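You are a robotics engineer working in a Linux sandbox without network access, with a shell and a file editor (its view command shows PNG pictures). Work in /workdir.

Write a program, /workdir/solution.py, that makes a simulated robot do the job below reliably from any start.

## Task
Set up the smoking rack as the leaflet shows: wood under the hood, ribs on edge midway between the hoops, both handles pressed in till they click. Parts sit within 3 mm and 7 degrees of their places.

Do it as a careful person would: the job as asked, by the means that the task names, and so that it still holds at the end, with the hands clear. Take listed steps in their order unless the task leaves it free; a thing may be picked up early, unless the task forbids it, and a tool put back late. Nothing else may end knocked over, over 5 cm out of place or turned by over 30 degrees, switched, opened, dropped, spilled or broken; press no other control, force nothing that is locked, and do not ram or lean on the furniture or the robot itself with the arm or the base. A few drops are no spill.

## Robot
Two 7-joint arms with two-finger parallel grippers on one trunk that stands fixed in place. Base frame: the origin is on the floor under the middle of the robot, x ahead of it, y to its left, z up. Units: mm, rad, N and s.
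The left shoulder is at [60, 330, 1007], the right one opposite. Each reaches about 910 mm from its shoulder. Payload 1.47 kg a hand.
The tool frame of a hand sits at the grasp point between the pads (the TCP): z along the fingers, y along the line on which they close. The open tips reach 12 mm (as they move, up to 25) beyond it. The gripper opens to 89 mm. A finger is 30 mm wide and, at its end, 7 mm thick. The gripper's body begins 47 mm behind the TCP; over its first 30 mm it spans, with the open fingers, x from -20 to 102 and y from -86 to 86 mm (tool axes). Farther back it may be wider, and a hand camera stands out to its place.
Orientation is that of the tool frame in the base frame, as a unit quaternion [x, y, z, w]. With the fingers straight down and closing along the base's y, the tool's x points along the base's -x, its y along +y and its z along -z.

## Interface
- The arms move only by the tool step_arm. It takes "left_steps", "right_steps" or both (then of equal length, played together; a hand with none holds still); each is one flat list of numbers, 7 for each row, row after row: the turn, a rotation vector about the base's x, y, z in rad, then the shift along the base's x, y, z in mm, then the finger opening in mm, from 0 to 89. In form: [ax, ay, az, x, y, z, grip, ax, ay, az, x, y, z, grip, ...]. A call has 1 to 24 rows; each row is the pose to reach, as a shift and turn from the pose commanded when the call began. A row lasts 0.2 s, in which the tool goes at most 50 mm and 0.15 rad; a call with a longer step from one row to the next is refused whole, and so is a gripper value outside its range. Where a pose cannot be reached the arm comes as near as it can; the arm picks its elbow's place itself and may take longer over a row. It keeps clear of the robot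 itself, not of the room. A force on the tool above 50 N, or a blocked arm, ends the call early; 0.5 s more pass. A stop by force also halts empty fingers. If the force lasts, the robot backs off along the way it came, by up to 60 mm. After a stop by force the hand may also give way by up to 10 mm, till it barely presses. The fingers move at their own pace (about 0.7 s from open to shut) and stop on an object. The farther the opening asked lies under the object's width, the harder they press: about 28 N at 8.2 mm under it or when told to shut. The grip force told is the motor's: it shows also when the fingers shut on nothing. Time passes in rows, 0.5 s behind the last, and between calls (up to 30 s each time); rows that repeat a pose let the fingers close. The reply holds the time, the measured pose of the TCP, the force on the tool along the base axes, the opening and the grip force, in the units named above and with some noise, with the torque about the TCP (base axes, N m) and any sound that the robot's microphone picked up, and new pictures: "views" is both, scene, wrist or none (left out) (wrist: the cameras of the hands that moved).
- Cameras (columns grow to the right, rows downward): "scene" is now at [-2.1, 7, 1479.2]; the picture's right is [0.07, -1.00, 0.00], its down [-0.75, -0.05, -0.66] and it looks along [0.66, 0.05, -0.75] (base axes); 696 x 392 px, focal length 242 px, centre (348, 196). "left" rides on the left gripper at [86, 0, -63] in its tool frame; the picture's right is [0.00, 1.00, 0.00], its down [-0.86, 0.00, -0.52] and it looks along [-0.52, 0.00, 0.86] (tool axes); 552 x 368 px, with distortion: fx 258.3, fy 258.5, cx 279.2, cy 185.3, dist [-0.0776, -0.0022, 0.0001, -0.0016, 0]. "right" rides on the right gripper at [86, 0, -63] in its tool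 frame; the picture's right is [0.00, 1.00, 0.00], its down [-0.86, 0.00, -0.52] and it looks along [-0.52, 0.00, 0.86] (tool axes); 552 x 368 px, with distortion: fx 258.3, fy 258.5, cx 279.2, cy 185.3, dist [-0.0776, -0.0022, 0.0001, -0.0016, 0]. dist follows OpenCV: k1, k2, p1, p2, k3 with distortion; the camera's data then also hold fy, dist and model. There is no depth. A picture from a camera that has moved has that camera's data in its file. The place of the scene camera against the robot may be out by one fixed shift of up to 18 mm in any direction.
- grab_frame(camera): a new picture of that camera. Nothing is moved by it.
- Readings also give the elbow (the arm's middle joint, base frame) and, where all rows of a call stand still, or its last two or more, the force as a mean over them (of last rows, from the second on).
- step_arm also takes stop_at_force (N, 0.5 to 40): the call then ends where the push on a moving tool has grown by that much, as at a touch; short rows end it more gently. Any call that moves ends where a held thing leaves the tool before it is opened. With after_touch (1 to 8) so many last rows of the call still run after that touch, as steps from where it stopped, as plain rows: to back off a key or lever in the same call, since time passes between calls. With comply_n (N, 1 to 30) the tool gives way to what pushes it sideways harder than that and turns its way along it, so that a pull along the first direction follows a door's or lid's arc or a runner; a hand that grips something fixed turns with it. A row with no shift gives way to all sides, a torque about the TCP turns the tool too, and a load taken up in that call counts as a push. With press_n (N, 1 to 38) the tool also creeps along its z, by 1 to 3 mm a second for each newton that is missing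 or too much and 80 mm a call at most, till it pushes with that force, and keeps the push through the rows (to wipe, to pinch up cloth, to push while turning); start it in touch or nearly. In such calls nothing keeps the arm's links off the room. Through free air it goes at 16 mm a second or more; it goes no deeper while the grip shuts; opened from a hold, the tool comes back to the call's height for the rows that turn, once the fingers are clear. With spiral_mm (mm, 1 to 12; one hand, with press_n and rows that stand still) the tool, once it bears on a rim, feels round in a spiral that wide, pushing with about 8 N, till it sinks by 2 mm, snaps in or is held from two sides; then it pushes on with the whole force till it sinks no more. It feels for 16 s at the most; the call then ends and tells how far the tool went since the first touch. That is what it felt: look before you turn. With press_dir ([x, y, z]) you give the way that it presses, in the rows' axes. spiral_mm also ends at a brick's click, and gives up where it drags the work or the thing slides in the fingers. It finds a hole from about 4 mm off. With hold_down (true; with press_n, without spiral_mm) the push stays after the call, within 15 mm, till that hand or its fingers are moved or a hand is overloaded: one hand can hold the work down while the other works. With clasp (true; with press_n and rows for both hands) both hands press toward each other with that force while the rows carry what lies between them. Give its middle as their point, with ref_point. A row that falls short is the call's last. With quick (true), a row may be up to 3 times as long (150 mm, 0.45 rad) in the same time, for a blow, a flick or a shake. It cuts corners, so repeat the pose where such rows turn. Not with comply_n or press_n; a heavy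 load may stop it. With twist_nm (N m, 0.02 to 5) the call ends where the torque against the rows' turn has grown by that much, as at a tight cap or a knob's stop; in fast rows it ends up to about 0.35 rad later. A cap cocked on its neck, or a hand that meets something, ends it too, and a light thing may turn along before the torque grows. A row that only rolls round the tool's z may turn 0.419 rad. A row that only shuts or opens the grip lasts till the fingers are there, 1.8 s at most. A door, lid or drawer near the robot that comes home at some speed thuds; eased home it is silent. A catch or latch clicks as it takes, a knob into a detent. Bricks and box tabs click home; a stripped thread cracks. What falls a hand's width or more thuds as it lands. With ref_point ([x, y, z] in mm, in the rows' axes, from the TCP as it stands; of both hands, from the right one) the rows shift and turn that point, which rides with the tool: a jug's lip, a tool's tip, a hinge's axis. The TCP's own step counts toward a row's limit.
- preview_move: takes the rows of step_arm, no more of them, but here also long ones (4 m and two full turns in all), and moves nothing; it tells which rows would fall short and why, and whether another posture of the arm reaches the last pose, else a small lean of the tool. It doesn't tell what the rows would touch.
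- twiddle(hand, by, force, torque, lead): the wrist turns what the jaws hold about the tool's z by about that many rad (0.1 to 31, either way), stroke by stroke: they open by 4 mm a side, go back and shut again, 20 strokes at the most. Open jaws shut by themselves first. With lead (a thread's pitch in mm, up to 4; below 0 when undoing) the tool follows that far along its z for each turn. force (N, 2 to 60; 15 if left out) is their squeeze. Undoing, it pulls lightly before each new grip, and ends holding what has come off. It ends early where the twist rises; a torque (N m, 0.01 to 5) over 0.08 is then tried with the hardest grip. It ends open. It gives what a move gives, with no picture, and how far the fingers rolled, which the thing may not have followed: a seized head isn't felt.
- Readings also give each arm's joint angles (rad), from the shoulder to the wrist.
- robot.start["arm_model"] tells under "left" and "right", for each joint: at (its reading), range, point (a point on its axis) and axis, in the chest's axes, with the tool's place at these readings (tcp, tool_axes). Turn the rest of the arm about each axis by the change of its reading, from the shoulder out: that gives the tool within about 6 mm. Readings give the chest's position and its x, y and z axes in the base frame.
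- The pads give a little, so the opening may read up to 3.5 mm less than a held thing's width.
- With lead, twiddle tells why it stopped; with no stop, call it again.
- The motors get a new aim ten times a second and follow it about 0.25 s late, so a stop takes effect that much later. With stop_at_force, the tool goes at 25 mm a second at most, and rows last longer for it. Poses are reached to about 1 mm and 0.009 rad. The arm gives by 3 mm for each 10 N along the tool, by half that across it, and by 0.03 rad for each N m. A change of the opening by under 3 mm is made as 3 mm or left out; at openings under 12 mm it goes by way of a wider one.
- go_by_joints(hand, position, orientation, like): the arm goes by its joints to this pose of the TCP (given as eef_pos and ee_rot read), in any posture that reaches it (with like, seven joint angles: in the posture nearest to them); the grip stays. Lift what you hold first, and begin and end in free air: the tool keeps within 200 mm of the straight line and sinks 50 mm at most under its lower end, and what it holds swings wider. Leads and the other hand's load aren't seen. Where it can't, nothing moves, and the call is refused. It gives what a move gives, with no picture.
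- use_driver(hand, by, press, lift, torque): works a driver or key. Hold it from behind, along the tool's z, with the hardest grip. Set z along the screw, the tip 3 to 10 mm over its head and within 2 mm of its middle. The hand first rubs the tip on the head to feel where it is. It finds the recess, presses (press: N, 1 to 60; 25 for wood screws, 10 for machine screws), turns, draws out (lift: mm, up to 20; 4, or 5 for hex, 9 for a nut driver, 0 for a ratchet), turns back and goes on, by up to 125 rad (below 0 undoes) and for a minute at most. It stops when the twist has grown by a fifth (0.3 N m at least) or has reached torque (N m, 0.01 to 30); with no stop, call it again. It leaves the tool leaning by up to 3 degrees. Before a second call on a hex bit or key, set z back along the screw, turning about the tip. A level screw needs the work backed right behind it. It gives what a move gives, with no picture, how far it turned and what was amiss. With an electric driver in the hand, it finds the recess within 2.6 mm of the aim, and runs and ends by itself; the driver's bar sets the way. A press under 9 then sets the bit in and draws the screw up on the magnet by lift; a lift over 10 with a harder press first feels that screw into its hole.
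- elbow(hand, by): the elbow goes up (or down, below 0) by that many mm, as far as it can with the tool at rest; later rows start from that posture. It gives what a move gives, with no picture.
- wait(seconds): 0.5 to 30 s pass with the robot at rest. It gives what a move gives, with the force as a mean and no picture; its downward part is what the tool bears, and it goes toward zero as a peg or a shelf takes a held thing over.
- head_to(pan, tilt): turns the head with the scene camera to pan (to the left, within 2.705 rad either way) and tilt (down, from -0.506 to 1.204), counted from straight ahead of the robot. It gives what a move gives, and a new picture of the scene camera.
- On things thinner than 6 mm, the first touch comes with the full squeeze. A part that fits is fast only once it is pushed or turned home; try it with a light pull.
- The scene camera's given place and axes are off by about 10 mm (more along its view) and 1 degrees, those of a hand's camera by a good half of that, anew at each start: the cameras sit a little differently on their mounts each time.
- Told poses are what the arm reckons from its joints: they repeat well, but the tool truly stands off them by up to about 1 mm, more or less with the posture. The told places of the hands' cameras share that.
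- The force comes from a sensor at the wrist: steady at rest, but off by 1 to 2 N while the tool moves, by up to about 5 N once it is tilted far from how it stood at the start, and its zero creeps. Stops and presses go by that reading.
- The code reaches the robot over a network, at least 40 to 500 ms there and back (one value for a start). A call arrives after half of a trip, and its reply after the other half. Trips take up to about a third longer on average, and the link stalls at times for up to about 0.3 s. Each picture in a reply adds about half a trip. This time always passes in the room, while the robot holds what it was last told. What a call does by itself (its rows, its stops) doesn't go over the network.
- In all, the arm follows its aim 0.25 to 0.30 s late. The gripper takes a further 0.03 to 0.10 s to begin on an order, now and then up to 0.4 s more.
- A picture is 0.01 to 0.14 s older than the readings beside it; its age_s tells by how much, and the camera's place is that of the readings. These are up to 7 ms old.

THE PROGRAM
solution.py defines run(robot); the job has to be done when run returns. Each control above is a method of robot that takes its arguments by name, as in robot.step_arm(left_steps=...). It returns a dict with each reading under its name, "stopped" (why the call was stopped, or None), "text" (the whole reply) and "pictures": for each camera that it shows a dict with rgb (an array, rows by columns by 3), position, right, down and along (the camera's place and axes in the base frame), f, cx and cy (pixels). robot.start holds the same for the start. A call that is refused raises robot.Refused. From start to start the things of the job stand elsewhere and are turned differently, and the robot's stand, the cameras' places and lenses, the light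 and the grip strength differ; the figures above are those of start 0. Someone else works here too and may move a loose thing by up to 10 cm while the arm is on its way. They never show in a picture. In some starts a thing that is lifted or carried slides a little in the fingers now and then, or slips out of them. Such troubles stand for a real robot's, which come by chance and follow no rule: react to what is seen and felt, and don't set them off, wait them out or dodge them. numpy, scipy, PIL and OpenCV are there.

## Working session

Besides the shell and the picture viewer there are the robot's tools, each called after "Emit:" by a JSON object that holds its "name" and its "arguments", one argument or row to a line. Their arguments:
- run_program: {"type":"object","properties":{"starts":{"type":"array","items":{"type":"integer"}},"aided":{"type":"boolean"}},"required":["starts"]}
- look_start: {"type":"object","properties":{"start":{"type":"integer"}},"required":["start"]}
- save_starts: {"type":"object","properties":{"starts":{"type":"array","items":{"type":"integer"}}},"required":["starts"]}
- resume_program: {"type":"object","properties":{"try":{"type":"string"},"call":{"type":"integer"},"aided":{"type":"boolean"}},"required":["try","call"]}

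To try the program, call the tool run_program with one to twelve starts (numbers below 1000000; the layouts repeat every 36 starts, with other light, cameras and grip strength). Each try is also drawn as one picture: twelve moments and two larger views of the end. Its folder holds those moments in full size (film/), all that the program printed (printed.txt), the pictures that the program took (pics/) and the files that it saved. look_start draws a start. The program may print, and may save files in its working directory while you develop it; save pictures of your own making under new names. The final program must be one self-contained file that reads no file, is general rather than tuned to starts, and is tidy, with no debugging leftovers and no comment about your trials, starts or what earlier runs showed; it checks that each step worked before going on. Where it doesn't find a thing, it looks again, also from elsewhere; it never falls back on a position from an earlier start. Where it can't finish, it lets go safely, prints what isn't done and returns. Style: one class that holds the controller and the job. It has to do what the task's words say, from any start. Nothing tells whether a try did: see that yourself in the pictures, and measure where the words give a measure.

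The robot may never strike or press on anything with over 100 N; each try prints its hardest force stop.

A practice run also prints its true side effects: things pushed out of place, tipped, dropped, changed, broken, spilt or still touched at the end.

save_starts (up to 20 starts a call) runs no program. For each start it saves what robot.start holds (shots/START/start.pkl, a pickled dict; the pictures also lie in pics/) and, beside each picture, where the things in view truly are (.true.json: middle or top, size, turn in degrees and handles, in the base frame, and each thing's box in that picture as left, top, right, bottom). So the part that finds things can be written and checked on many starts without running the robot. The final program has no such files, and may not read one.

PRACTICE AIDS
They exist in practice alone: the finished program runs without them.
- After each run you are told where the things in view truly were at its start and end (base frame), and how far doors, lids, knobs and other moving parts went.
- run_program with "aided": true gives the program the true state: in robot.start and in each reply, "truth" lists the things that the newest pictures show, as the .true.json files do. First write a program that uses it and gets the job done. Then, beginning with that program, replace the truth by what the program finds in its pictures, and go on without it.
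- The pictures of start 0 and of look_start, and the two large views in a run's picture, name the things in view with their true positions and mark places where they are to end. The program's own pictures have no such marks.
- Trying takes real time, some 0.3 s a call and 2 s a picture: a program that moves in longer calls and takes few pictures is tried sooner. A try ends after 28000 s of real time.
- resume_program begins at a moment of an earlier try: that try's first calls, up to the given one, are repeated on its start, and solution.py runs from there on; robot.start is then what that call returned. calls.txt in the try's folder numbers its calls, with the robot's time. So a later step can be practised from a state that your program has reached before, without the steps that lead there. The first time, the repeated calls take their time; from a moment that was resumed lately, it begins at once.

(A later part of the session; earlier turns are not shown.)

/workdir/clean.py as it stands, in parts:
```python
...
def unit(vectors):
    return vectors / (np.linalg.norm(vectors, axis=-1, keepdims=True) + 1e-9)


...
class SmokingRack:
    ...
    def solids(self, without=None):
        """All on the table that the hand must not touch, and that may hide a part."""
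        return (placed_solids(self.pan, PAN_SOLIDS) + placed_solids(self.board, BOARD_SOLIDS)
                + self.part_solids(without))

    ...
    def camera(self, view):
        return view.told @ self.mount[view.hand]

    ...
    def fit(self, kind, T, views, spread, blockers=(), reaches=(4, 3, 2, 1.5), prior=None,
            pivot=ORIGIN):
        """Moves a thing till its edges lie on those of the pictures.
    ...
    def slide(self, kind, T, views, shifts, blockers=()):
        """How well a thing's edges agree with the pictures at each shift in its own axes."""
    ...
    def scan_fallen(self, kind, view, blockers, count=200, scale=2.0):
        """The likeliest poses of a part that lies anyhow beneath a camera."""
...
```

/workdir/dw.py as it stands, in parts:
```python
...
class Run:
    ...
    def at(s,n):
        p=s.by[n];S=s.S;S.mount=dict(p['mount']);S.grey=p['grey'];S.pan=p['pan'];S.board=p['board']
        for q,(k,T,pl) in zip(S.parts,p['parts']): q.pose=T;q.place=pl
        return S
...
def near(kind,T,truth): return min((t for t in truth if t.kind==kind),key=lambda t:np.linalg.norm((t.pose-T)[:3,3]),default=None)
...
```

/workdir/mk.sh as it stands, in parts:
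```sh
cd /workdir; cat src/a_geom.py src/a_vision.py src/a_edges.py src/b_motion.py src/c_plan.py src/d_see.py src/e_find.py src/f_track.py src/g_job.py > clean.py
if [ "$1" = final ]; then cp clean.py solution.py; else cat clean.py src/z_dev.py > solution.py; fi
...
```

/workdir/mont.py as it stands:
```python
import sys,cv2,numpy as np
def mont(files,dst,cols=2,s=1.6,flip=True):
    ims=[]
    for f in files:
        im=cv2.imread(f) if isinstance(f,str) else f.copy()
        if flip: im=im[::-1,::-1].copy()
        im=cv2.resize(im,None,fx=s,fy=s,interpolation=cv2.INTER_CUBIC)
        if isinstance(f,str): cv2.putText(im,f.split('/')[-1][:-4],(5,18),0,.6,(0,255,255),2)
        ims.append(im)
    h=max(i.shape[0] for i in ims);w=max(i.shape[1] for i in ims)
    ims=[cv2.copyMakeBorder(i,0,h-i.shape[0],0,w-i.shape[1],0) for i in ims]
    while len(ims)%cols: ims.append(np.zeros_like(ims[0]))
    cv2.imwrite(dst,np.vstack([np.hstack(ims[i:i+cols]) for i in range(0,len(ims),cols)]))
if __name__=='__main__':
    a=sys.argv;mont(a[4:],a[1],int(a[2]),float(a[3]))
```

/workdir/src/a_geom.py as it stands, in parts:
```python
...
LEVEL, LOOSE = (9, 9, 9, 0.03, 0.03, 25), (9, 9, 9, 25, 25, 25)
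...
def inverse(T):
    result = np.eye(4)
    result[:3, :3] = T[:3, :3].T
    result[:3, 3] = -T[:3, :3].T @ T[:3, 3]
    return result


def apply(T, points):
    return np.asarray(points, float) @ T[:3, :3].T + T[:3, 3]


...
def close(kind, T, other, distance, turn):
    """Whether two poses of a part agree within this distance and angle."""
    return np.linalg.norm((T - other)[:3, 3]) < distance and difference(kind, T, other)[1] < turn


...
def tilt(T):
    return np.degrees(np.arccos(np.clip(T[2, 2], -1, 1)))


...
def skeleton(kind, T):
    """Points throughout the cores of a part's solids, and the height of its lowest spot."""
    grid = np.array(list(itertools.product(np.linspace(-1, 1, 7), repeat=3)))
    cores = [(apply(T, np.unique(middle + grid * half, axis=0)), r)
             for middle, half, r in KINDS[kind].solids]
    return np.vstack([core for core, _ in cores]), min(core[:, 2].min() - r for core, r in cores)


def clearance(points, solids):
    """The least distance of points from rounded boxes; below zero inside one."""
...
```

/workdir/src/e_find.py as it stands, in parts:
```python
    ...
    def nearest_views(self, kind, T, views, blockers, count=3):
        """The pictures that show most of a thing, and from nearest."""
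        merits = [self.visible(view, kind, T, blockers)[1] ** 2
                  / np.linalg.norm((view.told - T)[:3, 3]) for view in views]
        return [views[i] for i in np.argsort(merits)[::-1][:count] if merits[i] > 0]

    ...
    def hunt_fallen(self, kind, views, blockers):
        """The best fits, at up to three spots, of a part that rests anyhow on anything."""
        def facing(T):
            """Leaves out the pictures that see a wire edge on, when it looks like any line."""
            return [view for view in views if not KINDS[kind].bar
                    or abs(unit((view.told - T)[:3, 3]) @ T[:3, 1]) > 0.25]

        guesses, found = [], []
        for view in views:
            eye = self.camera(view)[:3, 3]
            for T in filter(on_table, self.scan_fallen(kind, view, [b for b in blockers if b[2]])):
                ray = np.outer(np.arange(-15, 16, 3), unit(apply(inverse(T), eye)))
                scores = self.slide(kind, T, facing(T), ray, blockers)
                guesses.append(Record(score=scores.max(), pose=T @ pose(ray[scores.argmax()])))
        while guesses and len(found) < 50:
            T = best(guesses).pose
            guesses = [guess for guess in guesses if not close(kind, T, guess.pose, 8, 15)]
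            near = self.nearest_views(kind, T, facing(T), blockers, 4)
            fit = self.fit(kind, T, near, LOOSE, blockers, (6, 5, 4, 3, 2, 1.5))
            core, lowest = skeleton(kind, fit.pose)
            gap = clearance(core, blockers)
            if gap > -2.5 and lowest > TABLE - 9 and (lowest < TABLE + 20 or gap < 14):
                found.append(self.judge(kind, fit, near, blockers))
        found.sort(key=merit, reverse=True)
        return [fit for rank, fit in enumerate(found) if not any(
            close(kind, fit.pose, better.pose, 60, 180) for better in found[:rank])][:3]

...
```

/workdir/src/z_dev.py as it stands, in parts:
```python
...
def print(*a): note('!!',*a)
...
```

```bash
cd /workdir && cat src/f_track.py src/g_job.py
```

```text
    # ---- Keeping track of the things ----

    def look(self, hand, target, yaw=0.0, lean=31.0, height=125.0):
        """A picture of a place, taken with the TCP at this height over the table."""
        goal = viewpoint(target, yaw, lean, height)
        inward = unit(np.array([60, 330 * SIDE[hand], goal[2, 3]]) - goal[:3, 3])
        while stretch(hand, goal) > 625:
            goal = shifted(goal, 10 * inward)
        self.rest(OTHER[hand])
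        self.travel(hand, goal)
        if self.grip[hand] < 89:
            self.set_grip(hand, 89)
        return self.snap(hand)

    def side_view(self, move, slant):
        """A picture of a part held over the pan, from the other hand and this far off square on."""
        hand, T = OTHER[move.hand], self.tool(move.hand) @ move.held
        holder = arm_solids(self.tool(move.hand), self.opening(move.hand))
        load = placed_solids(T, KINDS[move.part.kind].solids)
        square = (90 - SIDE[hand] * heading(T)) % 180
        ways = sorted(itertools.product(range(0, 100, 10), range(90, 270, 25)),
                      key=lambda way: way[1] + 0.1 * (way[0] + slant - square) ** 2)
        for yaw, height in ways:
            spot = viewpoint(T[:3, 3], -SIDE[hand] * yaw, 62, height, 10)
            points = apply(spot, hand_points(89))
            if (stretch(hand, spot) < 615 and clearance(points, self.solids() + load) > 22
                    and clearance(points, holder) > 45):
                if self.miss(hand, spot) > 30:
                    self.travel(hand, spot)
                break
        if self.grip[hand] < 89:
            self.set_grip(hand, 89)
        view = self.snap(hand)
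        pan = self.lock("pan", self.pan, [view], (2, 2, 1, 0.03, 0.03, 0.3), (3, 3, 0),
                        blockers=self.part_solids() + load, tries=1)
        if pan.score > SURE["pan"]:
            view.told = self.pan @ inverse(pan.pose) @ view.told
        return view

    def facing_view(self, hand, goal, aside):
        """A picture of a part that is held out to a hand, from beside its way in to a grasp."""
        holder = arm_solids(self.tool(OTHER[hand]), self.opening(OTHER[hand]))
        for back in (100, 125, 150):
            spot = goal @ pose(roll=aside / 2) @ pose((0, aside, -back))
            if clearance(apply(spot, hand_points(self.grip[hand])), holder) > 25:
                if self.move(hand, spot, hold=2):
                    raise Setback("the hand met something")
                break
        return self.snap(hand)

    def sweep(self, hand, yaw=0.0):
        """Pictures of a hand's half of the table."""
        return [self.look(hand, np.array([x, y * SIDE[hand], TABLE]), yaw, height=220)
                for x, y in ((660, 470), (800, 470), (800, 220), (660, 220), (740, 20))]

    def look_round(self, place, spread, height):
        """Four pictures from above the corners of a square round a place."""
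        return [self.look(nearer_hand(place), np.array([place[0] + 30 + x, place[1] + y, TABLE]),
                          height=height)
                for x, y in spread * np.array([(-1, -1), (-1, 1), (1, 1), (1, -1)])]

    def inspect(self, part, hand, yaw):
        """Measures a part, and the pan or board that it's in, in close pictures; gives these."""
        place = part.pose[:3, 3]
        if tilt(part.pose) > 15 and KINDS[part.kind].beams:
            views = self.look_round(place, 50, 130)
        else:
            views = [self.look(hand, place + aside * pose(yaw=yaw)[:3, 1], yaw)
                     for aside in (65, -65)]
        if stands_in(self.pan, part.pose):
            self.refit("pan", views)
        elif KINDS[part.kind].bar:
            self.refit("board", views)
        self.locate(part, views)
        return views

    def review(self, *kinds):
        """Checks that the parts of these kinds are still in their places."""
        for part in self.parts:
            if part.kind in kinds and part.placed:
                self.inspect(part, nearer_hand(part.pose[:3, 3]), 0)

    def find_fixture(self, kind, views):
        """The pose of the pan or the board; looks from other sides while it isn't found."""
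        level, others = {"pan": SOCKET_TOP, "board": 24}[kind], iter((25, -25))
        while (fit := self.hunt_fixture(kind, views, level)).score < SURE[kind] + 0.08:
            if (yaw := next(others, None)) is None:
                raise GiveUp(f"the {kind} isn't to be found")
            views = self.sweep("left", yaw) + self.sweep("right", yaw)
        return fit.pose

    def survey(self):
        """Finds the pan, gauges both cameras on it, and finds the board and the parts."""
        for hand in SIDE:
            self.rest(hand)
        views = self.sweep("left") + self.sweep("right")
        self.pan = self.find_fixture("pan", views)
        for hand in ("right", "left"):
            target = self.pan[:3, 3] + (0, 50 * SIDE[hand], 15)
            ahead = 0.6 * np.degrees(np.arctan2(target[1] - 330 * SIDE[hand], target[0] - 60))
            close = [self.look(hand, target, ahead + yaw, lean)
                     for yaw, lean in ((0, 31), (55, 25), (0, 50), (-55, 25), (0, 8))]
            self.balance(hand, close)
            close += self.nearest_views("pan", self.pan,
                                        [v for v in views if v.hand == hand], [], 2)
            self.pan = self.calibrate(hand, close, self.pan)
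            views += close[:5:2]
        self.board = self.find_fixture("board", views[:10])
        self.board = self.lock("board", self.board,
                               self.nearest_views("board", self.board, views, []),
                               (9, 9, 9, 0.1, 0.1, 3), (4, 4, 6)).pose
        for kind in ("handle", "hoop", "rib", "hood", "chunk"):
            self.claim(kind, views)

    def lost(self, kind):
        return [part for part in self.of_kind(kind) if part.pose is None]

    def adopt(self, kind, fits):
        """Gives the poses of the best of these fits to the lost parts of a kind."""
        for fit in sorted(fits, key=merit, reverse=True):
            known = [part.pose for part in self.of_kind(kind) if part.pose is not None]
            if self.lost(kind) and fit.good and not any(overlap(kind, fit.pose, T) for T in known):
                self.lost(kind)[0].pose = fit.pose

    def claim(self, kind, views):
        """Looks in these pictures for standing parts of a kind whose whereabouts aren't known."""
        if self.lost(kind):
            self.adopt(kind, self.hunt(kind, views, self.solids()))

    def follow_up(self, kind, sightings):
        """Takes a close look at sightings, the best first, as long as a part of a kind is lost."""
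        for fit in sorted(sightings, key=merit, reverse=True):
            for part in self.lost(kind)[:1]:
                self.adopt(kind, [fit])
                if part.pose is not None:
                    self.inspect(part, nearer_hand(part.pose[:3, 3]), 0)

    def search(self, kind):
        """Looks for lost parts: round where they last were, then everywhere from three sides.

        A faint sighting of a grey part counts only once the whole table has been looked at.
        """
        looks = [functools.partial(self.look_round, part.last, 70, 170)
                 for part in self.lost(kind) if part.last is not None]
        looks += [functools.partial(self.sweep, hand, yaw) for yaw in (0, 25, -25) for hand in SIDE]
        sightings = []
        while self.lost(kind):
            if not looks:
                raise GiveUp(f"a {kind} isn't to be found")
            views = looks.pop(0)()
            self.refit("pan", views)
            standing = self.hunt(kind, views, self.solids())
            self.adopt(kind, [fit for fit in standing if fit.score > 0.48])
            if self.lost(kind) and KINDS[kind].beams:
                sightings += self.hunt_fallen(kind, views, self.solids())
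            faint = 0 if kind in COLOURED or len(looks) <= 4 else 0.7
            self.follow_up(kind, standing + [fit for fit in sightings if merit(fit) > faint])
            sightings = [fit for fit in sightings if merit(fit) <= faint]
        self.supply.setdefault(
            kind, np.mean([part.pose[:3, 3] for part in self.of_kind(kind)], axis=0))

    def refit(self, kind, views, blockers=()):
        """Measures the pan or the board anew; what stands in it goes along."""
        old, blockers = getattr(self, kind), self.part_solids() + list(blockers)
        seen = sum(self.visible(view, kind, old, blockers)[1] for view in views)
        if seen < 0.1:
            return
        spread = (2, 2, 0.3, 0.03, 0.03, 1 if seen > 0.35 else 0.03)
        fit = self.lock(kind, old, views, spread, (3, 3, 0), blockers=blockers, tries=1)
        if fit.score < SURE[kind]:
            fit = self.hunt_fixture(kind, views, {"pan": SOCKET_TOP, "board": 24}[kind])
            if fit.score < SURE[kind] + 0.08:
                return
        setattr(self, kind, fit.pose)
        for part in self.parts:
            if part.pose is not None and stands_in(old, part.pose):
                part.pose = fit.pose @ inverse(old) @ part.pose

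    def locate(self, part, views):
        """Measures a part anew; it's lost if it isn't about where it was."""
        fit = self.measure(part.kind, part.pose, views, self.solids(part))
        part.last, part.pose = part.pose[:3, 3], fit.pose if fit.fair else None
        part.placed = bool(fit.fair and part.spot and self.sits(part))

    def sits(self, part):
        """Whether a part stands within the job's bounds at its spot; well within, at first."""
        spec = KINDS[part.kind]
        shift, turn = difference(part.kind, self.pan @ seat(part.kind, part.spot), part.pose)
        bound = 2.8 if spec.bar or part.placed else np.clip(1 + 0.3 * part.failures, 1.6, 2.8)
        return np.hypot(*shift[:2]) < bound and shift[2] < spec.proud and turn < 6

    def still_there(self, part, view):
        """Whether a picture from close above shows a part where it's thought to be."""
        kind, blockers = part.kind, self.solids(part)
        along = 0.5 if KINDS[kind].bar else 6
        fit = self.lock(kind, part.pose, [view], (along, 6, 0.5, 0.5, 0.5, 6), (along, 5, 0),
                        blockers=blockers, tries=1)
        return fit.score > 0.16 and self.judge(kind, fit, [view], blockers).fill > FILLED

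    def gauge(self, move, views):
        """Measures how a held part has slid, swung or, if it's round, rolled between the pads."""
        kind, tool, beam = move.part.kind, self.tool(move.hand), move.grasp.beam
        spec, blockers = KINDS[kind], self.solids()
        rolls, give = (range(-72, 73, 6), 20) if spec.bar else ([0], 1)
        kept = self.fit(kind, tool @ move.held, views, (0.7, 0.05, 0.7, 0.05 * give, 0.5, 0.05),
                        blockers, (2, 1.5), pivot=beam)
        slid = self.lock(kind, tool @ inverse(move.grasp.tool), views,
                         (4, 0.05, 6, 0.1 * give, 3, 0.05), (spec.size[0] / 4, 0, 15),
                         itertools.product([0], range(-28, 29, 4), rolls), blockers, 8, beam)
        move.held = inverse(tool) @ (
            slid if slid.score > max(kept.score + 0.08, 0.28) else kept).pose

    def in_hand(self, move):
        """Measures the pan anew, and the part that a hand holds over it."""
        self.check_hold(move.hand)
        load = placed_solids(self.tool(move.hand) @ move.held, KINDS[move.part.kind].solids)
        self.refit("pan", [self.snap(move.hand)], load)
        slants = (45, 0) if KINDS[move.part.kind].bar else (0,)
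        self.gauge(move, [self.side_view(move, slant) for slant in slants])

    # ---- The job ----

    def holds(self, hand):
        """Whether there's something between the fingers."""
        return self.opening(hand) > self.grip[hand] + 3

    def check_hold(self, hand):
        if not self.holds(hand):
            raise Setback("it slipped out")

    def squeeze(self, hand, width):
        """Shuts the fingers on something this wide; opens them again if they find otherwise."""
        before = self.grip[hand]
        self.set_grip(hand, width - 10)
        if not -3 < self.opening(hand) - width < 2.5:
            self.set_grip(hand, before)
        return self.holds(hand)

    def take_hold(self, move):
        """Brings the fingers round a part, watching it on the way in, and shuts them."""
        hand, part, grasp = move.hand, move.part, move.grasp
        tool, away = move.source @ grasp.tool, (move.source @ grasp.beam)[:3, 2]
        self.rest(OTHER[hand])
        self.set_grip(hand, grasp.width + move.spare)
        self.travel(hand, shifted(tool, 50 * away))
        for standoff in [grasp.depth + 10] if move.fallen else [grasp.depth + 8, 0]:
            goal = shifted(tool, standoff * away)
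            if self.move(hand, goal, step=8, hold=2, stop_at_force=5):
                raise Setback("the fingers met something on the way in")
            self.settle(hand, goal, 0.6)
            if (part.failures < 3 and not move.fallen
                    and not self.still_there(part, self.snap(hand))):
                raise Setback("it isn't where it was seen")
        if move.fallen:
            self.shift(hand, -(standoff + 4) * away, step=1.5, stop_at_force=3)
        part.pose, part.spot, part.presses = None, None, 0
        move.held = inverse(grasp.tool)
        if not self.squeeze(hand, grasp.width):
            raise Setback("the fingers didn't close on it squarely")

    def lift(self, move):
        """Lifts a part from where it lay; a fallen one is drawn out from under things first."""
        if move.fallen:
            for by in (16 * UP, self.way_out(move, 16), 70 * UP):
                if by.any() and self.shift(move.hand, by, step=4, stop_at_force=7):
                    self.set_grip(move.hand, move.grasp.width + move.spare)
                    raise Setback("it didn't come free")
        else:
            self.shift(move.hand, 25 * UP, step=6)
        self.check_hold(move.hand)

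    def hand_over(self, move):
        """Holds a part out to the other hand, which takes it if it sits as expected."""
        giver, taker, kind = move.hand, OTHER[move.hand], move.part.kind
        plan = self.plan_handover(move)
        self.rest(taker)
        self.set_grip(taker, plan.grasp.width + 14)
        self.travel(giver, plan.pose @ plan.turn @ inverse(move.held), hang=100)
        self.travel(taker, plan.pose @ plan.grasp.tool @ pose(-100 * UP), hang=0)
        try:
            self.check_hold(giver)
            views = [self.facing_view(taker, plan.pose @ plan.grasp.tool, aside)
                     for aside in (-35, 35)]
            self.gauge(move, views + [self.snap(giver)])
            hold = Record(tool=plan.turn @ inverse(move.held), width=move.grasp.width)
            T = self.tool(giver) @ inverse(hold.tool)
            if (angle(T, plan.pose) < 25 and can_meet(kind, hold, plan.grasp, 1)
                    and not self.move(taker, T @ plan.grasp.tool @ pose(-80 * UP), step=20)
                    and not self.move(taker, T @ plan.grasp.tool, step=8, hold=2, stop_at_force=5)
                    and self.squeeze(taker, plan.grasp.width)):
                move.hand, move.grasp, move.goal = taker, plan.grasp, plan.goal
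                move.held = inverse(plan.grasp.tool)
        finally:
            free = OTHER[move.hand]
            if self.holds(free):
                self.set_grip(free, self.opening(free) + 12)
            self.shift(free, -100 * self.tool(free)[:3, 2], step=15)
            self.rest(free)

    def feel_down(self, hand, aim, height):
        """Lowers the tool from a height over its aim until it touches; gives the height left."""
        self.settle(hand, shifted(aim, height * UP))
        self.shift(hand, -height * UP, step=2.5, stop_at_force=4)
        return self.tool(hand)[2, 3] - aim[2, 3]

    def push_home(self, move):
        """Pushes a held wire down its sockets and sets it plumb; tells whether it's in."""
        hand, spec, held, before = move.hand, KINDS[move.part.kind], move.held, self.catches
        for force in (spec.push, 1.7 * spec.push):
            if (self.catches <= before
                    and (self.tool(hand) @ held - self.pan @ move.goal)[2, 3] > -6):
                self.press(hand, force)
        self.press(hand, 1)
        if self.catches > before:
            move.part.presses = 1
            return True
        self.in_hand(move)
        home = self.pan @ move.goal
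        seen, felt = (inverse(home) @ self.tool(hand) @ T for T in (move.held, held))
        top, feet = apply(seen, np.outer((0.5, -0.5), spec.size[2] * UP))
        if np.abs(feet[:2]).max() > 5 or min(seen[2, 3], felt[2, 3] + 1) > spec.proud:
            return False
        hinge = home @ pose(-spec.size[2] / 2 * UP)
        righting = pose(roll=np.clip(np.degrees(top[1] / spec.size[2]), -6, 6))
        self.move(hand, hinge @ righting @ inverse(hinge) @ self.tool(hand), step=1.5, hold=2)
        return True

    def put(self, move):
        """Feels for the way in with a part that is held over its place, unless it sits askew."""
        hand, grasp, spec = move.hand, move.grasp, KINDS[move.part.kind]
        for x, y in (PROBES[:7, ::-1] if spec.bar else PROBES) * spec.play:
            self.in_hand(move)
            if not self.can_put(move):
                return False
            gap = np.clip(grasp.gap + (grasp.tool @ move.held)[2, 3], 0, grasp.gap)
            aim = self.pan @ move.goal @ pose((x, y, gap)) @ inverse(move.held)
            above = (self.tool(hand) @ move.held - aim @ move.held)[2, 3]
            if self.feel_down(hand, aim, above) > (12.5 if spec.bar else 6):
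                self.shift(hand, 8 * UP)
            elif not spec.bar or self.push_home(move):
                return True
            else:
                self.shift(hand, (aim[2, 3] + 28 - self.tool(hand)[2, 3]) * UP, step=6)
        raise Setback("it doesn't go in")

    def correct(self, move):
        """Shifts a held part that is nearly in its place right into it; tells if that worked."""
        if KINDS[move.part.kind].bar:
            return self.push_home(move)
        aim = self.pan @ move.goal @ move.grasp.tool
        height = self.tool(move.hand)[2, 3] - aim[2, 3] + 2
        self.shift(move.hand, 2 * UP)
        self.move(move.hand, shifted(aim, height * UP), step=2)
        return self.feel_down(move.hand, aim, height) < 5

    def deliver(self, move):
        """Gets a part that has been gripped into its place, from hand to hand if need be."""
        if self.nearly_there(move) and self.correct(move):
            return
        self.lift(move)
        holders = []
        while len(holders) < 6 and holders[-2:] != [move.hand] * 2:
            if move.goal is not None:
                over = shifted(self.pan @ move.goal @ move.grasp.tool,
                               KINDS[move.part.kind].hover * UP)
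                if holders:
                    self.travel(move.hand, over, hang=110)
                else:
                    self.ferry(move, over)
                if self.put(move):
                    return
            holders.append(move.hand)
            self.hand_over(move)
        raise Setback("the hands get no proper hold of it")

    def lay_down(self, move):
        """Puts a held part down on a clear spot of the table, and lets go once it touches."""
        hand, solids = move.hand, self.solids()
        spots = apply(self.board, [(x, y, 15) for x, y in BESIDE_BOARD])
        spot = min(spots, key=lambda spot: strain(hand, tool_pose(spot, lean=28))
                   - min(clearance(ring(spot, 45, 16, squash=1.6)[:, :3], solids), 45))
        T = upright("chunk", tool_pose(spot, lean=28) @ move.held)
        level = pose(spot, heading(T)) @ inverse(T) @ tool_pose(spot, lean=28)
        with contextlib.suppress(Setback):
            self.rest(OTHER[hand])
            self.travel(hand, shifted(level, 100 * UP), hang=100)
        if self.holds(hand):
            self.shift(hand, (TABLE + 20 - self.tool(hand)[2, 3]) * UP, step=6, stop_at_force=4)
            self.set_grip(hand, self.opening(hand) + 12)
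            move.part.pose = upright(move.part.kind, self.tool(hand) @ move.held)

    def carry(self, move):
        """Makes a move. A part that doesn't get to its place is put down on the table."""
        self.take_hold(move)
        try:
            self.deliver(move)
            self.check_hold(move.hand)
        except (Setback, self.robot.Refused):
            if self.holds(move.hand):
                self.lay_down(move)
            move.part.last = self.tool(move.hand)[:3, 3]
            raise
        self.set_grip(move.hand, release(move.grasp))
        move.part.pose = self.pan @ move.goal
        self.shift(move.hand, 45 * (move.part.pose @ move.grasp.beam)[:3, 2])

    def latch(self, part):
        """Presses a handle down with the shut finger tips, harder and harder, until it clicks."""
        tip = pose((12, 0, -finger_length(0)))
        ways = [(hand, part.pose @ pose(44 * UP) @ tool_pose(yaw=yaw, lean=lean) @ tip, lean)
                for hand in SIDE for yaw in (0, 180) for lean in (8, 18, 28, 38, 48)]
        hand, top, _ = min(ways, key=lambda way: strain(*way[:2]) + way[2] / 15)
        self.rest(OTHER[hand])
        self.travel(hand, shifted(top, 40 * UP))
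        self.set_grip(hand, 0)
        self.settle(hand, shifted(top, 15 * UP))
        self.shift(hand, -17 * UP, step=4, stop_at_force=4)
        before = self.catches
        for force in (10, 16, 22, 28, 33, 38):
            if self.catches <= before:
                self.press(hand, force)
        self.press(hand, 1)
        self.shift(hand, 40 * UP, hold=5)
        part.presses += 1
        if self.catches <= before:
            self.review("handle")
            if part.presses > 2:
                part.placed, part.spot = False, None
            raise Setback("it didn't click home")

    def bring(self, move):
        """Takes a part, after a close look, to its place or into the other hand's reach."""
        part, place = move.part, move.place
        self.claim(part.kind, self.inspect(part, move.hand, heading(move.source @ move.grasp.tool)))
        if part.placed:
            return
        move = part.pose is not None and self.plan_part(part, place)
        if not move:
            raise Setback("it isn't as it was seen")
        self.carry(move)
        if move.spot == place:
            part.spot = place
            views = self.inspect(part, move.hand, heading(self.tool(move.hand)))
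            for other in self.of_kind(part.kind):
                if other is not part and other.placed and not KINDS[part.kind].bar and all(
                        self.visible(view, other.kind, other.pose, self.solids(other))[1] > 0.8
                        for view in views):
                    self.locate(other, views)
            if not part.placed:
                raise Setback("it isn't in its place")

    def shove(self, plan):
        """Pushes a part along the table with the shut finger tips."""
        hand, part = plan.hand, plan.part
        self.rest(OTHER[hand])
        self.set_grip(hand, 0)
        self.travel(hand, plan.start @ pose(-50 * UP))
        self.move(hand, plan.start, step=5, hold=2, stop_at_force=4)
        self.shift(hand, -5 * UP, step=1.5, stop_at_force=3)
        self.shift(hand, 2.5 * UP)
        self.shift(hand, plan.by, step=3, stop_at_force=8)
        part.last, part.pose = part.pose[:3, 3] + plan.by, None

    def set_aside(self, move):
        """Takes a part out of the way, after a close look, and sees where it has come to rest."""
        part = move.part
        self.inspect(part, move.hand, heading(move.source @ move.grasp.tool))
        if move := part.pose is not None and self.plan_part(part, move.place):
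            with contextlib.suppress(Setback):
                self.take_hold(move)
                self.lift(move)
                self.lay_down(move)
            self.withdraw()
            if part.pose is not None:
                self.inspect(part, move.hand, 0)
        self.search(part.kind)

    def unblock(self, parts):
        """Looks anew at parts that no hand can get at; pushes one free or clears the way to it."""
        for part in parts:
            self.inspect(part, nearer_hand(part.pose[:3, 3]), self.random.uniform(-20, 20))
        if self.lost(parts[0].kind) or self.next_move(parts[0].kind):
            return
        remedies = [(self.plan_shove, self.shove), (self.plan_clearing, self.set_aside)]
        for planner, remedy in remedies[::1 if parts[0].failures < 2 else -1]:
            if plan := next(filter(None, map(planner, parts)), None):
                remedy(plan)
                return

    def withdraw(self):
        """Backs the hands away from the things."""
        for hand in SIDE:
            with contextlib.suppress(Setback, self.robot.Refused):
                if self.tool(hand)[2, 3] < TABLE + 125:
                    self.shift(hand, -35 * self.tool(hand)[:3, 2])
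                self.rest(hand)

    def advance(self, kind):
        """Does the next thing that a step of the leaflet needs, and gets over a setback in it."""
        concerned = [part for part in self.of_kind(kind) if not part.placed]
        try:
            self.search(kind)
            if not concerned:
                concerned = [min(self.of_kind(kind), key=lambda part: part.presses)]
                self.latch(*concerned)
            elif move := self.next_move(kind):
                concerned = [move.part]
                self.bring(move)
            else:
                self.unblock(concerned)
                raise Setback("no hand could get at it")
        except (Setback, self.robot.Refused) as setback:
            print(f"{kind}: {setback}")
            self.withdraw()
            for part in concerned:
                part.failures += 1
                if part.failures > 10:
                    raise GiveUp(f"a {kind} won't go into its place") from setback

    def undone(self):
        """The kinds of parts that aren't all in place yet, in the leaflet's order."""
        return [kind for kind in KINDS if not all(part.placed for part in self.of_kind(kind))
                or kind == "handle" and self.catches < len(HANDLE_ROWS)]

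    def run(self):
        try:
            self.survey()
            for _ in range(120):
                if not self.undone():
                    break
                self.advance(self.undone()[0])
                if not self.undone():
                    self.review("hood", "rib", "handle")
        except (GiveUp, Setback, self.robot.Refused) as trouble:
            print(f"Stopped, as {trouble}.")
        self.withdraw()
        print(f"Not done: {', '.join(self.undone())}." if self.undone() else "The rack is set up.")


def run(robot):
    SmokingRack(robot).run()
```

```bash
cd /workdir && cat t46.py && cat t47.py && cat keep.sh && ls runs | tail -40 && nproc
```

```text
from dw import *
import re
for a in sys.argv[1:]:
    run,*ns=a.split(':');R=Run(run);order=list(R.by)
    for l in open(R.dir+'/notes.txt'):
        m=re.match(r'  fallen\[(\d+)\] (\w+)',l)
        if not m or ns and m[1] not in ns: continue
        n=int(m[1]);i=order.index(n);k=5 if 'sweep' in R.by[n]['tag'] else 4;V=[R.view(x) for x in order[i:i+k]];S=R.at(order[i+k-1]);kind=m[2];t0=time.time()
        F=S.hunt_fallen(kind,V,S.solids());tr=[t for v in V for t in v.truth]
        print(run,n,kind,k,'%.0fs'%(time.time()-t0),'OLD',l[14:70].strip(),flush=True)
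        for f in F: print('      %.2f %.2f %.1f'%(merit(f),f.score,f.seen),f.pose[:3,3],'t%.0f'%tilt(f.pose),err(kind,f.pose,tr),flush=True)
from dw import *
ims=[]
for run,n,kind,c in(('044_start133',345,'hoop',(710,114,807)),('044_start129',328,'hoop',(701,156,807)),('042_start138',100,'handle',(694,461,784))):
    R=Run(run);order=list(R.by);i=order.index(n);V=[R.view(x) for x in order[i:i+4]];S=R.at(order[i+3]);tr=[t for v in V for t in v.truth]
    T=near(kind,pose(c),tr).pose;B=S.solids();print(run,T[:3,3],heading(T))
    for v in V:
        f=S.fit(kind,T,[v],LEVEL,B);print('  facing %.2f score %.2f seen %.2f slide %.0f'%(abs(unit((v.told-T)[:3,3])@T[:3,1]),f.score,f.seen,S.slide(kind,f.pose,[v],np.zeros((1,3)),B)[0]))
        ims.append(draw(S,v,[(kind,T)][:0]+[(None,T)],2,160))
    for v in V[:4]:
        G=S.scan_fallen(kind,v,[b for b in B if b[2]],6000);r=[j for j,g in enumerate(G) if close(kind,g,T,20,12)];print('   ranks',r[:5],flush=True)
cv2.imwrite('m1.png',np.vstack([np.hstack(ims[i:i+4]) for i in range(0,12,4)]))
cd /workdir; for d in runs/*; do n=$(basename $d); if [ -d $d/pics ] && [ ! -d data/$n ]; then mkdir -p data/$n; cp $d/pics/*.png data/$n/; fi; done; du -sh data
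026_start125
026_start126
026_start127
026_start128
027_start110
028_start119
029_start119
030_start119
031_start119
032_start119
033_start129
033_start130
033_start131
033_start132
033_start133
033_start134
034_start134
035_start134
036_start132
037_start135
037_start136
037_start137
037_start138
037_start139
037_start140
037_start141
037_start142
037_start143
037_start144
037_start145
037_start146
038_start135
039_start135
040_start135
041_start138
042_start138
043_start138
044_start129
044_start133
044_start141
2
```

```bash
cd /workdir && cp -r src src_v7b && python3 - <<'E'
import re
p='src/e_find.py';s=open(p).read()
old="""                guesses.append(Record(score=scores.max(), pose=T @ pose(ray[scores.argmax()])))
"""
new="""                guesses.append(Record(score=scores.max() / max(len(facing(T)), 2),
                                      pose=T @ pose(ray[scores.argmax()])))
"""
assert old in s
open(p,'w').write(s.replace(old,new))
E
cat dw.py | head -40; grep -c "fallen\[" runs/*/notes.txt | grep -v ":0" | tail -20
```

```text
"""Offline access to dev runs (018 on)."""
import pickle,glob,time,sys
from mont import mont
exec(''.join(open('src/'+f+'.py').read() for f in ('a_geom','a_vision','a_edges','b_motion','c_plan','d_see','e_find','f_track','g_job')))
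np.set_printoptions(precision=1,suppress=True,linewidth=170)
NAME={'hickory chunk':'chunk','smoke hood':'hood','wire hoop':'hoop','rib portion':'rib','carrying handle':'handle','smoking pan':'pan','hoop board':'board'}
class Run:
    def __init__(s,run):
        s.dir=sorted(glob.glob(f'runs/{run}'))[-1];s.log=pickle.load(open(s.dir+'/log.pkl','rb'));s.S=SmokingRack(Record(start={}));s.by={p['n']:p for p in s.log};s.cache={}
        fs=sorted((f for f in glob.glob('data/'+s.dir[5:]+'/*.png') if '/000_' not in f),key=lambda f:int(f.split('/')[-1].split('_')[0]))[-len(s.log):];s.file=dict(zip(s.by,fs))
    def view(s,n):
        if n in s.cache: return s.cache[n]
        p=dict(s.by[n]);p['rgb']=cv2.imread(s.file[n])[...,::-1]
        v=s.S.develop(p,p['hand'],p['tool'],p['open']);v.p=p;v.n=n;v.tag=p['tag']
        v.truth=[Record(kind=NAME[t['name']],pose=pose(t['centre'],t['yaw']+90),tilt=t['tilt']) for t in p['truth'] or [] if t['name'] in NAME]
        for t in v.truth:
            if t.kind=='pan': t.pose[2,3]=740
        if len(s.cache)>30: s.cache.clear()
        s.cache[n]=v;return v
    def at(s,n):
        p=s.by[n];S=s.S;S.mount=dict(p['mount']);S.grey=p['grey'];S.pan=p['pan'];S.board=p['board']
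        for q,(k,T,pl) in zip(S.parts,p['parts']): q.pose=T;q.place=pl
        return S
    def tagged(s,*t): return [p['n'] for p in s.log if any(x in p['tag'] for x in t)]
def draw(S,v,items,s=2,box=None,blockers=(),text=None):
    im=cv2.resize(np.ascontiguousarray(v.p['rgb'][...,::-1]),None,fx=s,fy=s,interpolation=cv2.INTER_CUBIC);U=[]
    for kind,T in items:
        if kind is None: continue
        rows,_=S.visible(v,kind,T,list(blockers));uv=pixels(v,apply(inverse(S.camera(v))@T,rows[:,:3]));U.append(uv)
        for q,c in zip((uv+.5)*s-.5,rows[:,6]): cv2.circle(im,(int(q[0]*16),int(q[1]*16)),12,(0,255,0) if c else (255,0,255),-1,cv2.LINE_AA,4)
    if isinstance(box,int):
        c=pixels(v,apply(inverse(S.camera(v)),items[0][1][:3,3]));x,y=np.clip(c-box/2,0,[552-box,368-box]).astype(int);box=(x,y,x+box,y+box)
    if box is not None: im=im[int(box[1]*s):int(box[3]*s),int(box[0]*s):int(box[2]*s)].copy()
    im=im[::-1,::-1].copy()
    if text: cv2.putText(im,text,(3,13),0,.45,(0,255,255),1)
    return im
def near(kind,T,truth): return min((t for t in truth if t.kind==kind),key=lambda t:np.linalg.norm((t.pose-T)[:3,3]),default=None)
def err(kind,T,truth):
    t=near(kind,T,truth)
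    if t is None or np.linalg.norm((t.pose-T)[:3,3])>40: return 'none'
runs/021_start108/notes.txt:16
runs/021_start109/notes.txt:12
runs/021_start110/notes.txt:15
runs/021_start111/notes.txt:8
runs/026_start123/notes.txt:1
runs/026_start124/notes.txt:8
runs/026_start125/notes.txt:6
runs/026_start126/notes.txt:1
runs/026_start127/notes.txt:3
runs/026_start128/notes.txt:5
runs/042_start138/notes.txt:6
runs/043_start138/notes.txt:3
runs/044_start129/notes.txt:16
runs/044_start133/notes.txt:10
runs/044_start141/notes.txt:5
```

```bash
cd /workdir && (OMP_NUM_THREADS=1 timeout 560 python3 t46.py 044_start133 > /tmp/a1.txt 2>&1 & OMP_NUM_THREADS=1 timeout 560 python3 t46.py 044_start129:328 042_start138 044_start141 > /tmp/a2.txt 2>&1; wait); cat /tmp/a1.txt /tmp/a2.txt
```

```text
044_start133 345 hoop 4 60s OLD hoop 0.50 2.0 1.00 [700.  146.3 784.3] [-12.2  31.5 -22.
      0.55 0.38 3.5 [647.1 117.1 783.7] t91 none
      0.51 0.42 2.0 [701.3 143.3 786.7] t152 [-10.7  28.6 -20.3] y-0.4 t152/0
044_start133 353 hoop 5 71s OLD hoop 0.45 1.9 1.00 [645.5 103.5 765. ] - far set()
      0.55 0.46 1.9 [645.5 103.5 765.1] t74 none
      0.47 0.36 2.5 [782.6 394.8 755.9] t112 none
      0.00 0.28 2.0 [607.3 429.4 751.9] t124 none
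044_start133 364 hoop 5 68s OLD hoop 0.43 1.9 1.00 [ 414.7 -523.3  743.6] - far set()
      0.53 0.47 1.5 [ 723.9 -418.6  769. ] t157 none
      0.52 0.43 1.9 [ 414.7 -523.3  743.6] t90 none
      0.52 0.39 2.7 [ 885.3 -217.   786.9] t143 none
044_start133 404 hoop 4 56s OLD hoop 0.60 3.9 1.00 [711.4  86.  786.3] [-0.3 -1.   1.3]
      0.91 0.60 3.9 [711.4  86.  786.3] t93 [-0.3 -1.   1.3] y3.7 t93/90
      0.00 0.32 0.7 [774.8 -36.8 792.1] t158 none
044_start133 516 hoop 4 54s OLD hoop 0.76 4.0 1.00 [723.2  51.1 765.3] [-0.1 -1.2  1.3]
      1.15 0.76 4.0 [723.2  51.1 765.3] t144 [-0.1 -1.1  1.3] y-0.4 t144/144
      0.73 0.61 1.8 [647.3 109.5 755.2] t88 none
      0.00 0.31 3.0 [717.3 167.4 773.2] t169 [  9.  -25.8  -1.8] y1.0 t169/0
044_start133 630 hoop 4 54s OLD hoop 0.58 2.8 1.00 [805.4 239.3 753.1] [0.3 0.6 3.1] y88
      0.79 0.58 2.8 [805.4 239.3 753.1] t91 [0.3 0.6 3.1] y88.5 t91/90
      0.55 0.41 2.7 [644.8 110.2 774.2] t106 none
044_start133 733 hoop 4 53s OLD hoop 0.59 1.9 1.00 [858.3 271.8 743.5] [ 0.4 -0.2 -2.5]
      0.72 0.59 1.9 [858.3 271.8 743.5] t87 [ 0.4 -0.2 -2.5] y88.7 t87/90
      0.51 0.36 3.0 [643.2 107.5 782.4] t98 none
      0.00 0.31 3.9 [755.4 196.8 738.6] t88 none
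044_start133 864 hoop 4 52s OLD hoop 0.34 3.2 1.00 [787.1 398.9 749.3] - far {(589, -26,
      0.41 0.36 1.6 [901.5  87.4 783.9] t59 none
      0.00 0.33 1.9 [753.6 197.2 752.8] t112 none
      0.00 0.34 3.2 [787.1 398.9 749.3] t89 none
044_start133 872 hoop 5 69s OLD hoop 0.62 2.6 1.00 [590.9 -25.2 749.6] [-2.   0.5 -0.4]
      0.83 0.62 2.6 [590.9 -25.2 749.6] t89 [-2.   0.5 -0.4] y89.0 t89/90
      0.59 0.52 1.6 [644.2  95.7 771.9] t82 none
      0.50 0.40 2.1 [718.6 120.2 774.9] t112 none
044_start129 328 hoop 4 60s OLD hoop 0.76 0.8 1.00 [721.3 -98.5 779.4] - far set()
      0.72 0.76 0.8 [721.3 -98.5 779.4] t129 none
      0.59 0.52 1.5 [701.5 155.6 801.9] t2 [ 0.5 -0.4 -5.1] y-0.2 t2/0
      0.51 0.36 3.3 [636.3 162.2 781.9] t94 none
042_start138 51 hoop 4 57s OLD oop 0.65 3.8 1.00 [710.2 249.3 754.6] [-1.3 -2.3  1.6] y
      0.97 0.65 3.8 [710.2 249.3 754.6] t93 [-1.3 -2.3  1.6] y-11.4 t93/90
042_start138 100 handle 4 70s OLD handle 0.37 3.0 0.92 [692.6 494.1 834.1] - far set()
      0.51 0.35 3.5 [693.7 457.7 791.9] t2 [-0.3 -3.3  7.9] y-0.4 t2/0
      0.00 0.17 2.7 [733.  313.2 760.7] t107 none
042_start138 153 handle 4 66s OLD handle 0.67 3.3 0.98 [692.9 491.4 745.6] [-0.1  0.4 -0.4
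      0.96 0.67 3.3 [692.9 491.4 745.6] t87 [-0.1  0.4 -0.4] y-0.0 t87/86
042_start138 416 handle 4 67s OLD handle 0.63 3.8 0.98 [705.8 468.7 748. ] [-0.7  0.3 -0.
      0.94 0.63 3.8 [705.8 468.7 748. ] t88 [-0.7  0.3 -0. ] y60.2 t88/88
042_start138 424 handle 5 82s OLD handle 0.61 4.0 0.98 [707.2 469.  749.8] [0.  1.5 1.8] y
      0.93 0.61 4.0 [707.2 469.  749.8] t90 [0.  1.5 1.8] y60.4 t90/88
      0.50 0.34 3.7 [691.1 538.9 746.8] t85 none
      0.00 0.17 3.8 [740.5 318.  747.4] t91 none
042_start138 435 handle 5 83s OLD handle 0.32 2.5 0.00 [683.4  33.2 764.9] - far {(693, 49
      0.00 0.34 2.7 [683.3  33.1 765.4] t88 none
      0.00 0.18 4.0 [ 720.1 -215.5  805.5] t91 none
      0.00 0.22 2.9 [748.2  15.6 804.4] t90 none
044_start141 308 hoop 4 58s OLD hoop 0.67 3.6 1.00 [696.8 -22.4 750.8] [0.2 2.4 2.8] y-8
      0.98 0.67 3.6 [696.8 -22.4 750.9] t91 [0.2 2.4 2.9] y-8.5 t91/90
      0.61 0.41 3.9 [753.7 128.3 747. ] t90 none
      0.00 0.31 2.0 [701.5  92.1 780.6] t149 none
```

```bash
cd /workdir && cat > t48.py <<'E'
from dw import *
run,n,kind,c=('044_start133',345,'hoop',(710,114,807))
R=Run(run);order=list(R.by);i=order.index(n);views=[R.view(x) for x in order[i:i+4]];S=R.at(order[i+3]);tr=[t for v in views for t in v.truth]
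T0=near(kind,pose(c),tr).pose;B=S.solids()
def facing(T): return [v for v in views if abs(unit((v.told - T)[:3, 3]) @ T[:3, 1]) > 0.25]
G=[]
for view in views:
    eye=S.camera(view)[:3,3]
    for T in filter(on_table,S.scan_fallen(kind,view,[b for b in B if b[2]])):
        ray=np.outer(np.arange(-15,16,3),unit(apply(inverse(T),eye)))
        sc=S.slide(kind,T,facing(T),ray,B);G.append((sc.max()/max(2,len(facing(T))),sc.max(),len(facing(T)),T@pose(ray[sc.argmax()])))
G.sort(key=lambda g:-g[0])
print([round(g[0]) for g in G[::40]])
for j,g in enumerate(G):
    if close(kind,g[3],T0,25,15):
        T=g[3];nv=S.nearest_views(kind,T,facing(T),B,4);f=S.fit(kind,T,nv,LOOSE,B,(6,5,4,3,2,1.5));core,low=skeleton(kind,f.pose)
        print(j,g[:3],T[:3,3]-T0[:3,3],'->',f.pose[:3,3]-T0[:3,3],tilt(f.pose),f.score,f.seen,clearance(core,B))
f=S.fit(kind,T0,facing(T0),LOOSE,B,(6,5,4,3,2,1.5));print(f.pose[:3,3]-T0[:3,3],f.score,f.seen,len(facing(T0)))
E
OMP_NUM_THREADS=1 python3 t48.py
```

```text
[40, 25, 21, 19, 18, 16, 15, 13, 12, 10, 8, 6, 5, 3, 2, 1, 0, -1, -6, -12]
23 (np.float64(28.03048397524484), np.float64(56.06096795048968), 2) [-0.6 -2.  -8.4] -> [-1.3 -0.7 -8.5] 3.9440247995349784 0.4588308601791374 1.37 -6.16816996626585
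24 (np.float64(28.030483975244834), np.float64(56.06096795048967), 2) [-0.6 -2.  -8.4] -> [-1.3 -0.7 -8.5] 3.944024799534701 0.4588308601791374 1.37 -6.16816996626585
46 (np.float64(23.937794668779258), np.float64(47.875589337558516), 2) [-0.6 -2.  -8.4] -> [-1.4 -1.  -7.4] 4.767451755815521 0.4543725791043047 1.4300000000000002 -5.181891043584642
47 (np.float64(23.937794668779254), np.float64(47.87558933755851), 2) [-0.6 -2.  -8.4] -> [-1.4 -1.  -7.4] 4.767451755815444 0.4543725791043046 1.4300000000000002 -5.1818910435844145
55 (np.float64(23.457317452743933), np.float64(46.914634905487866), 2) [-3.6  1.4 -5.8] -> [-5.5 -2.4  4.7] 6.5823339553474485 0.37609700335645924 1.44 7.407092995497123
56 (np.float64(23.457317452743922), np.float64(46.914634905487844), 2) [-3.6  1.4 -5.8] -> [-5.5 -2.4  4.7] 6.5823339553472815 0.3760970033564591 1.44 7.40709299549701
82 (np.float64(21.115391430613826), np.float64(42.23078286122765), 2) [  7.4  -3.9 -22.9] -> [  7.9   2.7 -23.4] 14.355000303094279 0.42268763694249994 1.1400000000000001 -1.6908614639906716
83 (np.float64(21.115391430613826), np.float64(42.23078286122765), 2) [  7.4  -3.9 -22.9] -> [  7.9   2.7 -23.4] 14.355000303090073 0.4226876369424914 1.1400000000000001 -1.6908614639921495
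220 (np.float64(15.450112892197536), np.float64(30.900225784395072), 2) [ -5.5  -7.  -21.3] -> [ -0.6  -1.6 -35.5] 10.064317531313545 0.539638136099052 0.93 -11.925989989039579
221 (np.float64(15.450112892197536), np.float64(30.900225784395072), 2) [ -5.5  -7.  -21.3] -> [ -0.6  -1.6 -35.5] 10.06431753131533 0.5396381360990516 0.93 -11.925989989040687
241 (np.float64(14.691183149341535), np.float64(29.38236629868307), 2) [ -3.8  -7.  -21.3] -> [ -0.7   0.1 -32.8] 2.0255800372586297 0.5151872682450278 1.01 -8.317477919201082
242 (np.float64(14.691183149341532), np.float64(29.382366298683063), 2) [ -3.8  -7.  -21.3] -> [ -0.7   0.1 -32.8] 2.0255800372586297 0.5151872682450278 1.01 -8.317477919200968
286 (np.float64(12.904082477149554), np.float64(25.80816495429911), 2) [ 6.6  1.9 -0.8] -> [4.2 0.5 0.7] 1.6214681809218356 0.3287093482021697 1.3599999999999999 3.4444970213021406
287 (np.float64(12.904082477149554), np.float64(25.80816495429911), 2) [ 6.6  1.9 -0.8] -> [4.2 0.5 0.7] 1.6214681809220604 0.32870934820216946 1.3599999999999999 3.444497021302027
288 (np.float64(12.884441567992507), np.float64(25.768883135985014), 2) [-10.2  11.8 -11. ] -> [ -8.3  13.9 -11.9] 11.594508274543347 0.317411797013335 1.6800000000000002 7.818405396537798
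289 (np.float64(12.884441567992507), np.float64(25.768883135985014), 2) [-10.2  11.8 -11. ] -> [ -8.3  13.9 -11.9] 11.594508274543253 0.31741179701333483 1.6800000000000002 7.818405396537827
363 (np.float64(10.089433380280813), np.float64(20.178866760561625), 2) [-14.4   5.3   3.4] -> [-14.5   3.6   8.4] 6.995162985677314 0.27169461322635075 1.52 12.103489508272332
364 (np.float64(10.089433380280813), np.float64(20.178866760561625), 2) [-14.4   5.3   3.4] -> [-14.5   3.6   8.4] 6.995162985677261 0.27169461322635047 1.52 12.103489508272105
386 (np.float64(8.895030573130503), np.float64(17.790061146261007), 2) [-15.7   3.4  -0.6] -> [-16.    1.9   1.1] 2.572461973334809 0.20982354676657816 1.6099999999999999 3.4362250619404904
387 (np.float64(8.895030573130501), np.float64(17.790061146261003), 2) [-15.7   3.4  -0.6] -> [-16.    1.9   1.1] 2.572461973334809 0.20982354676657766 1.6099999999999999 3.4362250619403767
606 (np.float64(1.1767738106936068), np.float64(2.3535476213872135), 2) [ 5.1 10.9 -0.9] -> [ 5.4  9.6 -4.6] 7.254447106693624 0.236247074483553 1.56 1.6522582144461921
607 (np.float64(1.1767738106936032), np.float64(2.3535476213872064), 2) [ 5.1 10.9 -0.9] -> [ 5.4  9.6 -4.6] 7.254447106693775 0.23624707448355292 1.56 1.6522582144461921
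748 (np.float64(-10.293134919922796), np.float64(-20.586269839845592), 2) [-0.8 15.4  9.1] -> [-1.6 14.9 17.4] 16.694917032584343 0.03885037521262384 1.56 24.360649798741207
749 (np.float64(-10.2931349199228), np.float64(-20.5862698398456), 2) [-0.8 15.4  9.1] -> [-1.6 14.9 17.4] 16.694917032584186 0.03885037521262332 1.56 24.360649798741207
772 (np.float64(-13.38619126886727), np.float64(-26.77238253773454), 2) [-2.  20.8  1.2] -> [-1.6 19.7  9.5] 12.301912488290867 0.02048451193357514 1.6099999999999999 20.73855322062157
773 (np.float64(-13.38619126886727), np.float64(-26.77238253773454), 2) [-2.  20.8  1.2] -> [-1.6 19.7  9.5] 12.301912488290718 0.020484511933574985 1.6099999999999999 20.73855322062136
784 (np.float64(-14.204676416229958), np.float64(-28.409352832459916), 2) [ 6.9 17.8  1.4] -> [ 7.4 19.7  1.1] 5.390204058502791 0.08204157490030214 1.6 7.174093404204997
785 (np.float64(-14.20467641622996), np.float64(-28.40935283245992), 2) [ 6.9 17.8  1.4] -> [ 7.4 19.7  1.1] 5.390204058502723 0.08204157490030208 1.6 7.174093404204997
[-1.2 -1.2  2.8] 0.5068015475008447 1.4 2
```

```bash
cd /workdir && cp src_v7b/e_find.py src/e_find.py && sh mk.sh final && awk 'length>100{print FILENAME": "FNR}' solution.py; python3 -m pyflakes solution.py 2>&1 | head; python3 - <<'E'
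import re,ast,collections
s=open('/workdir/solution.py').read();t=ast.parse(s)
names=[n.name for n in ast.walk(t) if isinstance(n,(ast.FunctionDef,ast.ClassDef))]
for n in t.body:
    if isinstance(n,ast.Assign):
        names+=[x.id for tg in n.targets for x in ast.walk(tg) if isinstance(x,ast.Name)]
print([n for n in names if len(re.findall(r'\b'+n+r'\b',s))<2])
print(re.findall(r'.*(?:truth|open\(|pickle|imwrite|TODO).*',s))
E
grep -n "#" solution.py | head -30; md5sum solution.py
```

```text
1941 solution.py
python3.13: No module named pyflakes
['__init__']
[]
36:# size; solids as (middle, half size, rounding); beams by which it can be taken however it lies,
37:# as (middle, axis, radius if round, cost); places in the pan; spots in the pan where it can wait
38:# for the other hand; how deep the pads may reach below its top; radius of the round bar that it
39:# is held by, if any; how high it hovers over its place; its play there; the push that overcomes
40:# a binding fit; how far above its seat it may seem to stand.
680:    # ---- Moving ----
821:    # ---- Planning: which hand takes which part where, and how ----
1053:    # ---- Seeing: fitting the things' edges to the hand cameras' pictures ----
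1274:    # ---- Finding the things ----
1401:    # ---- Keeping track of the things ----
1621:    # ---- The job ----
09d82d605c01e1f7d3df0e59e679fcbb  solution.py
```

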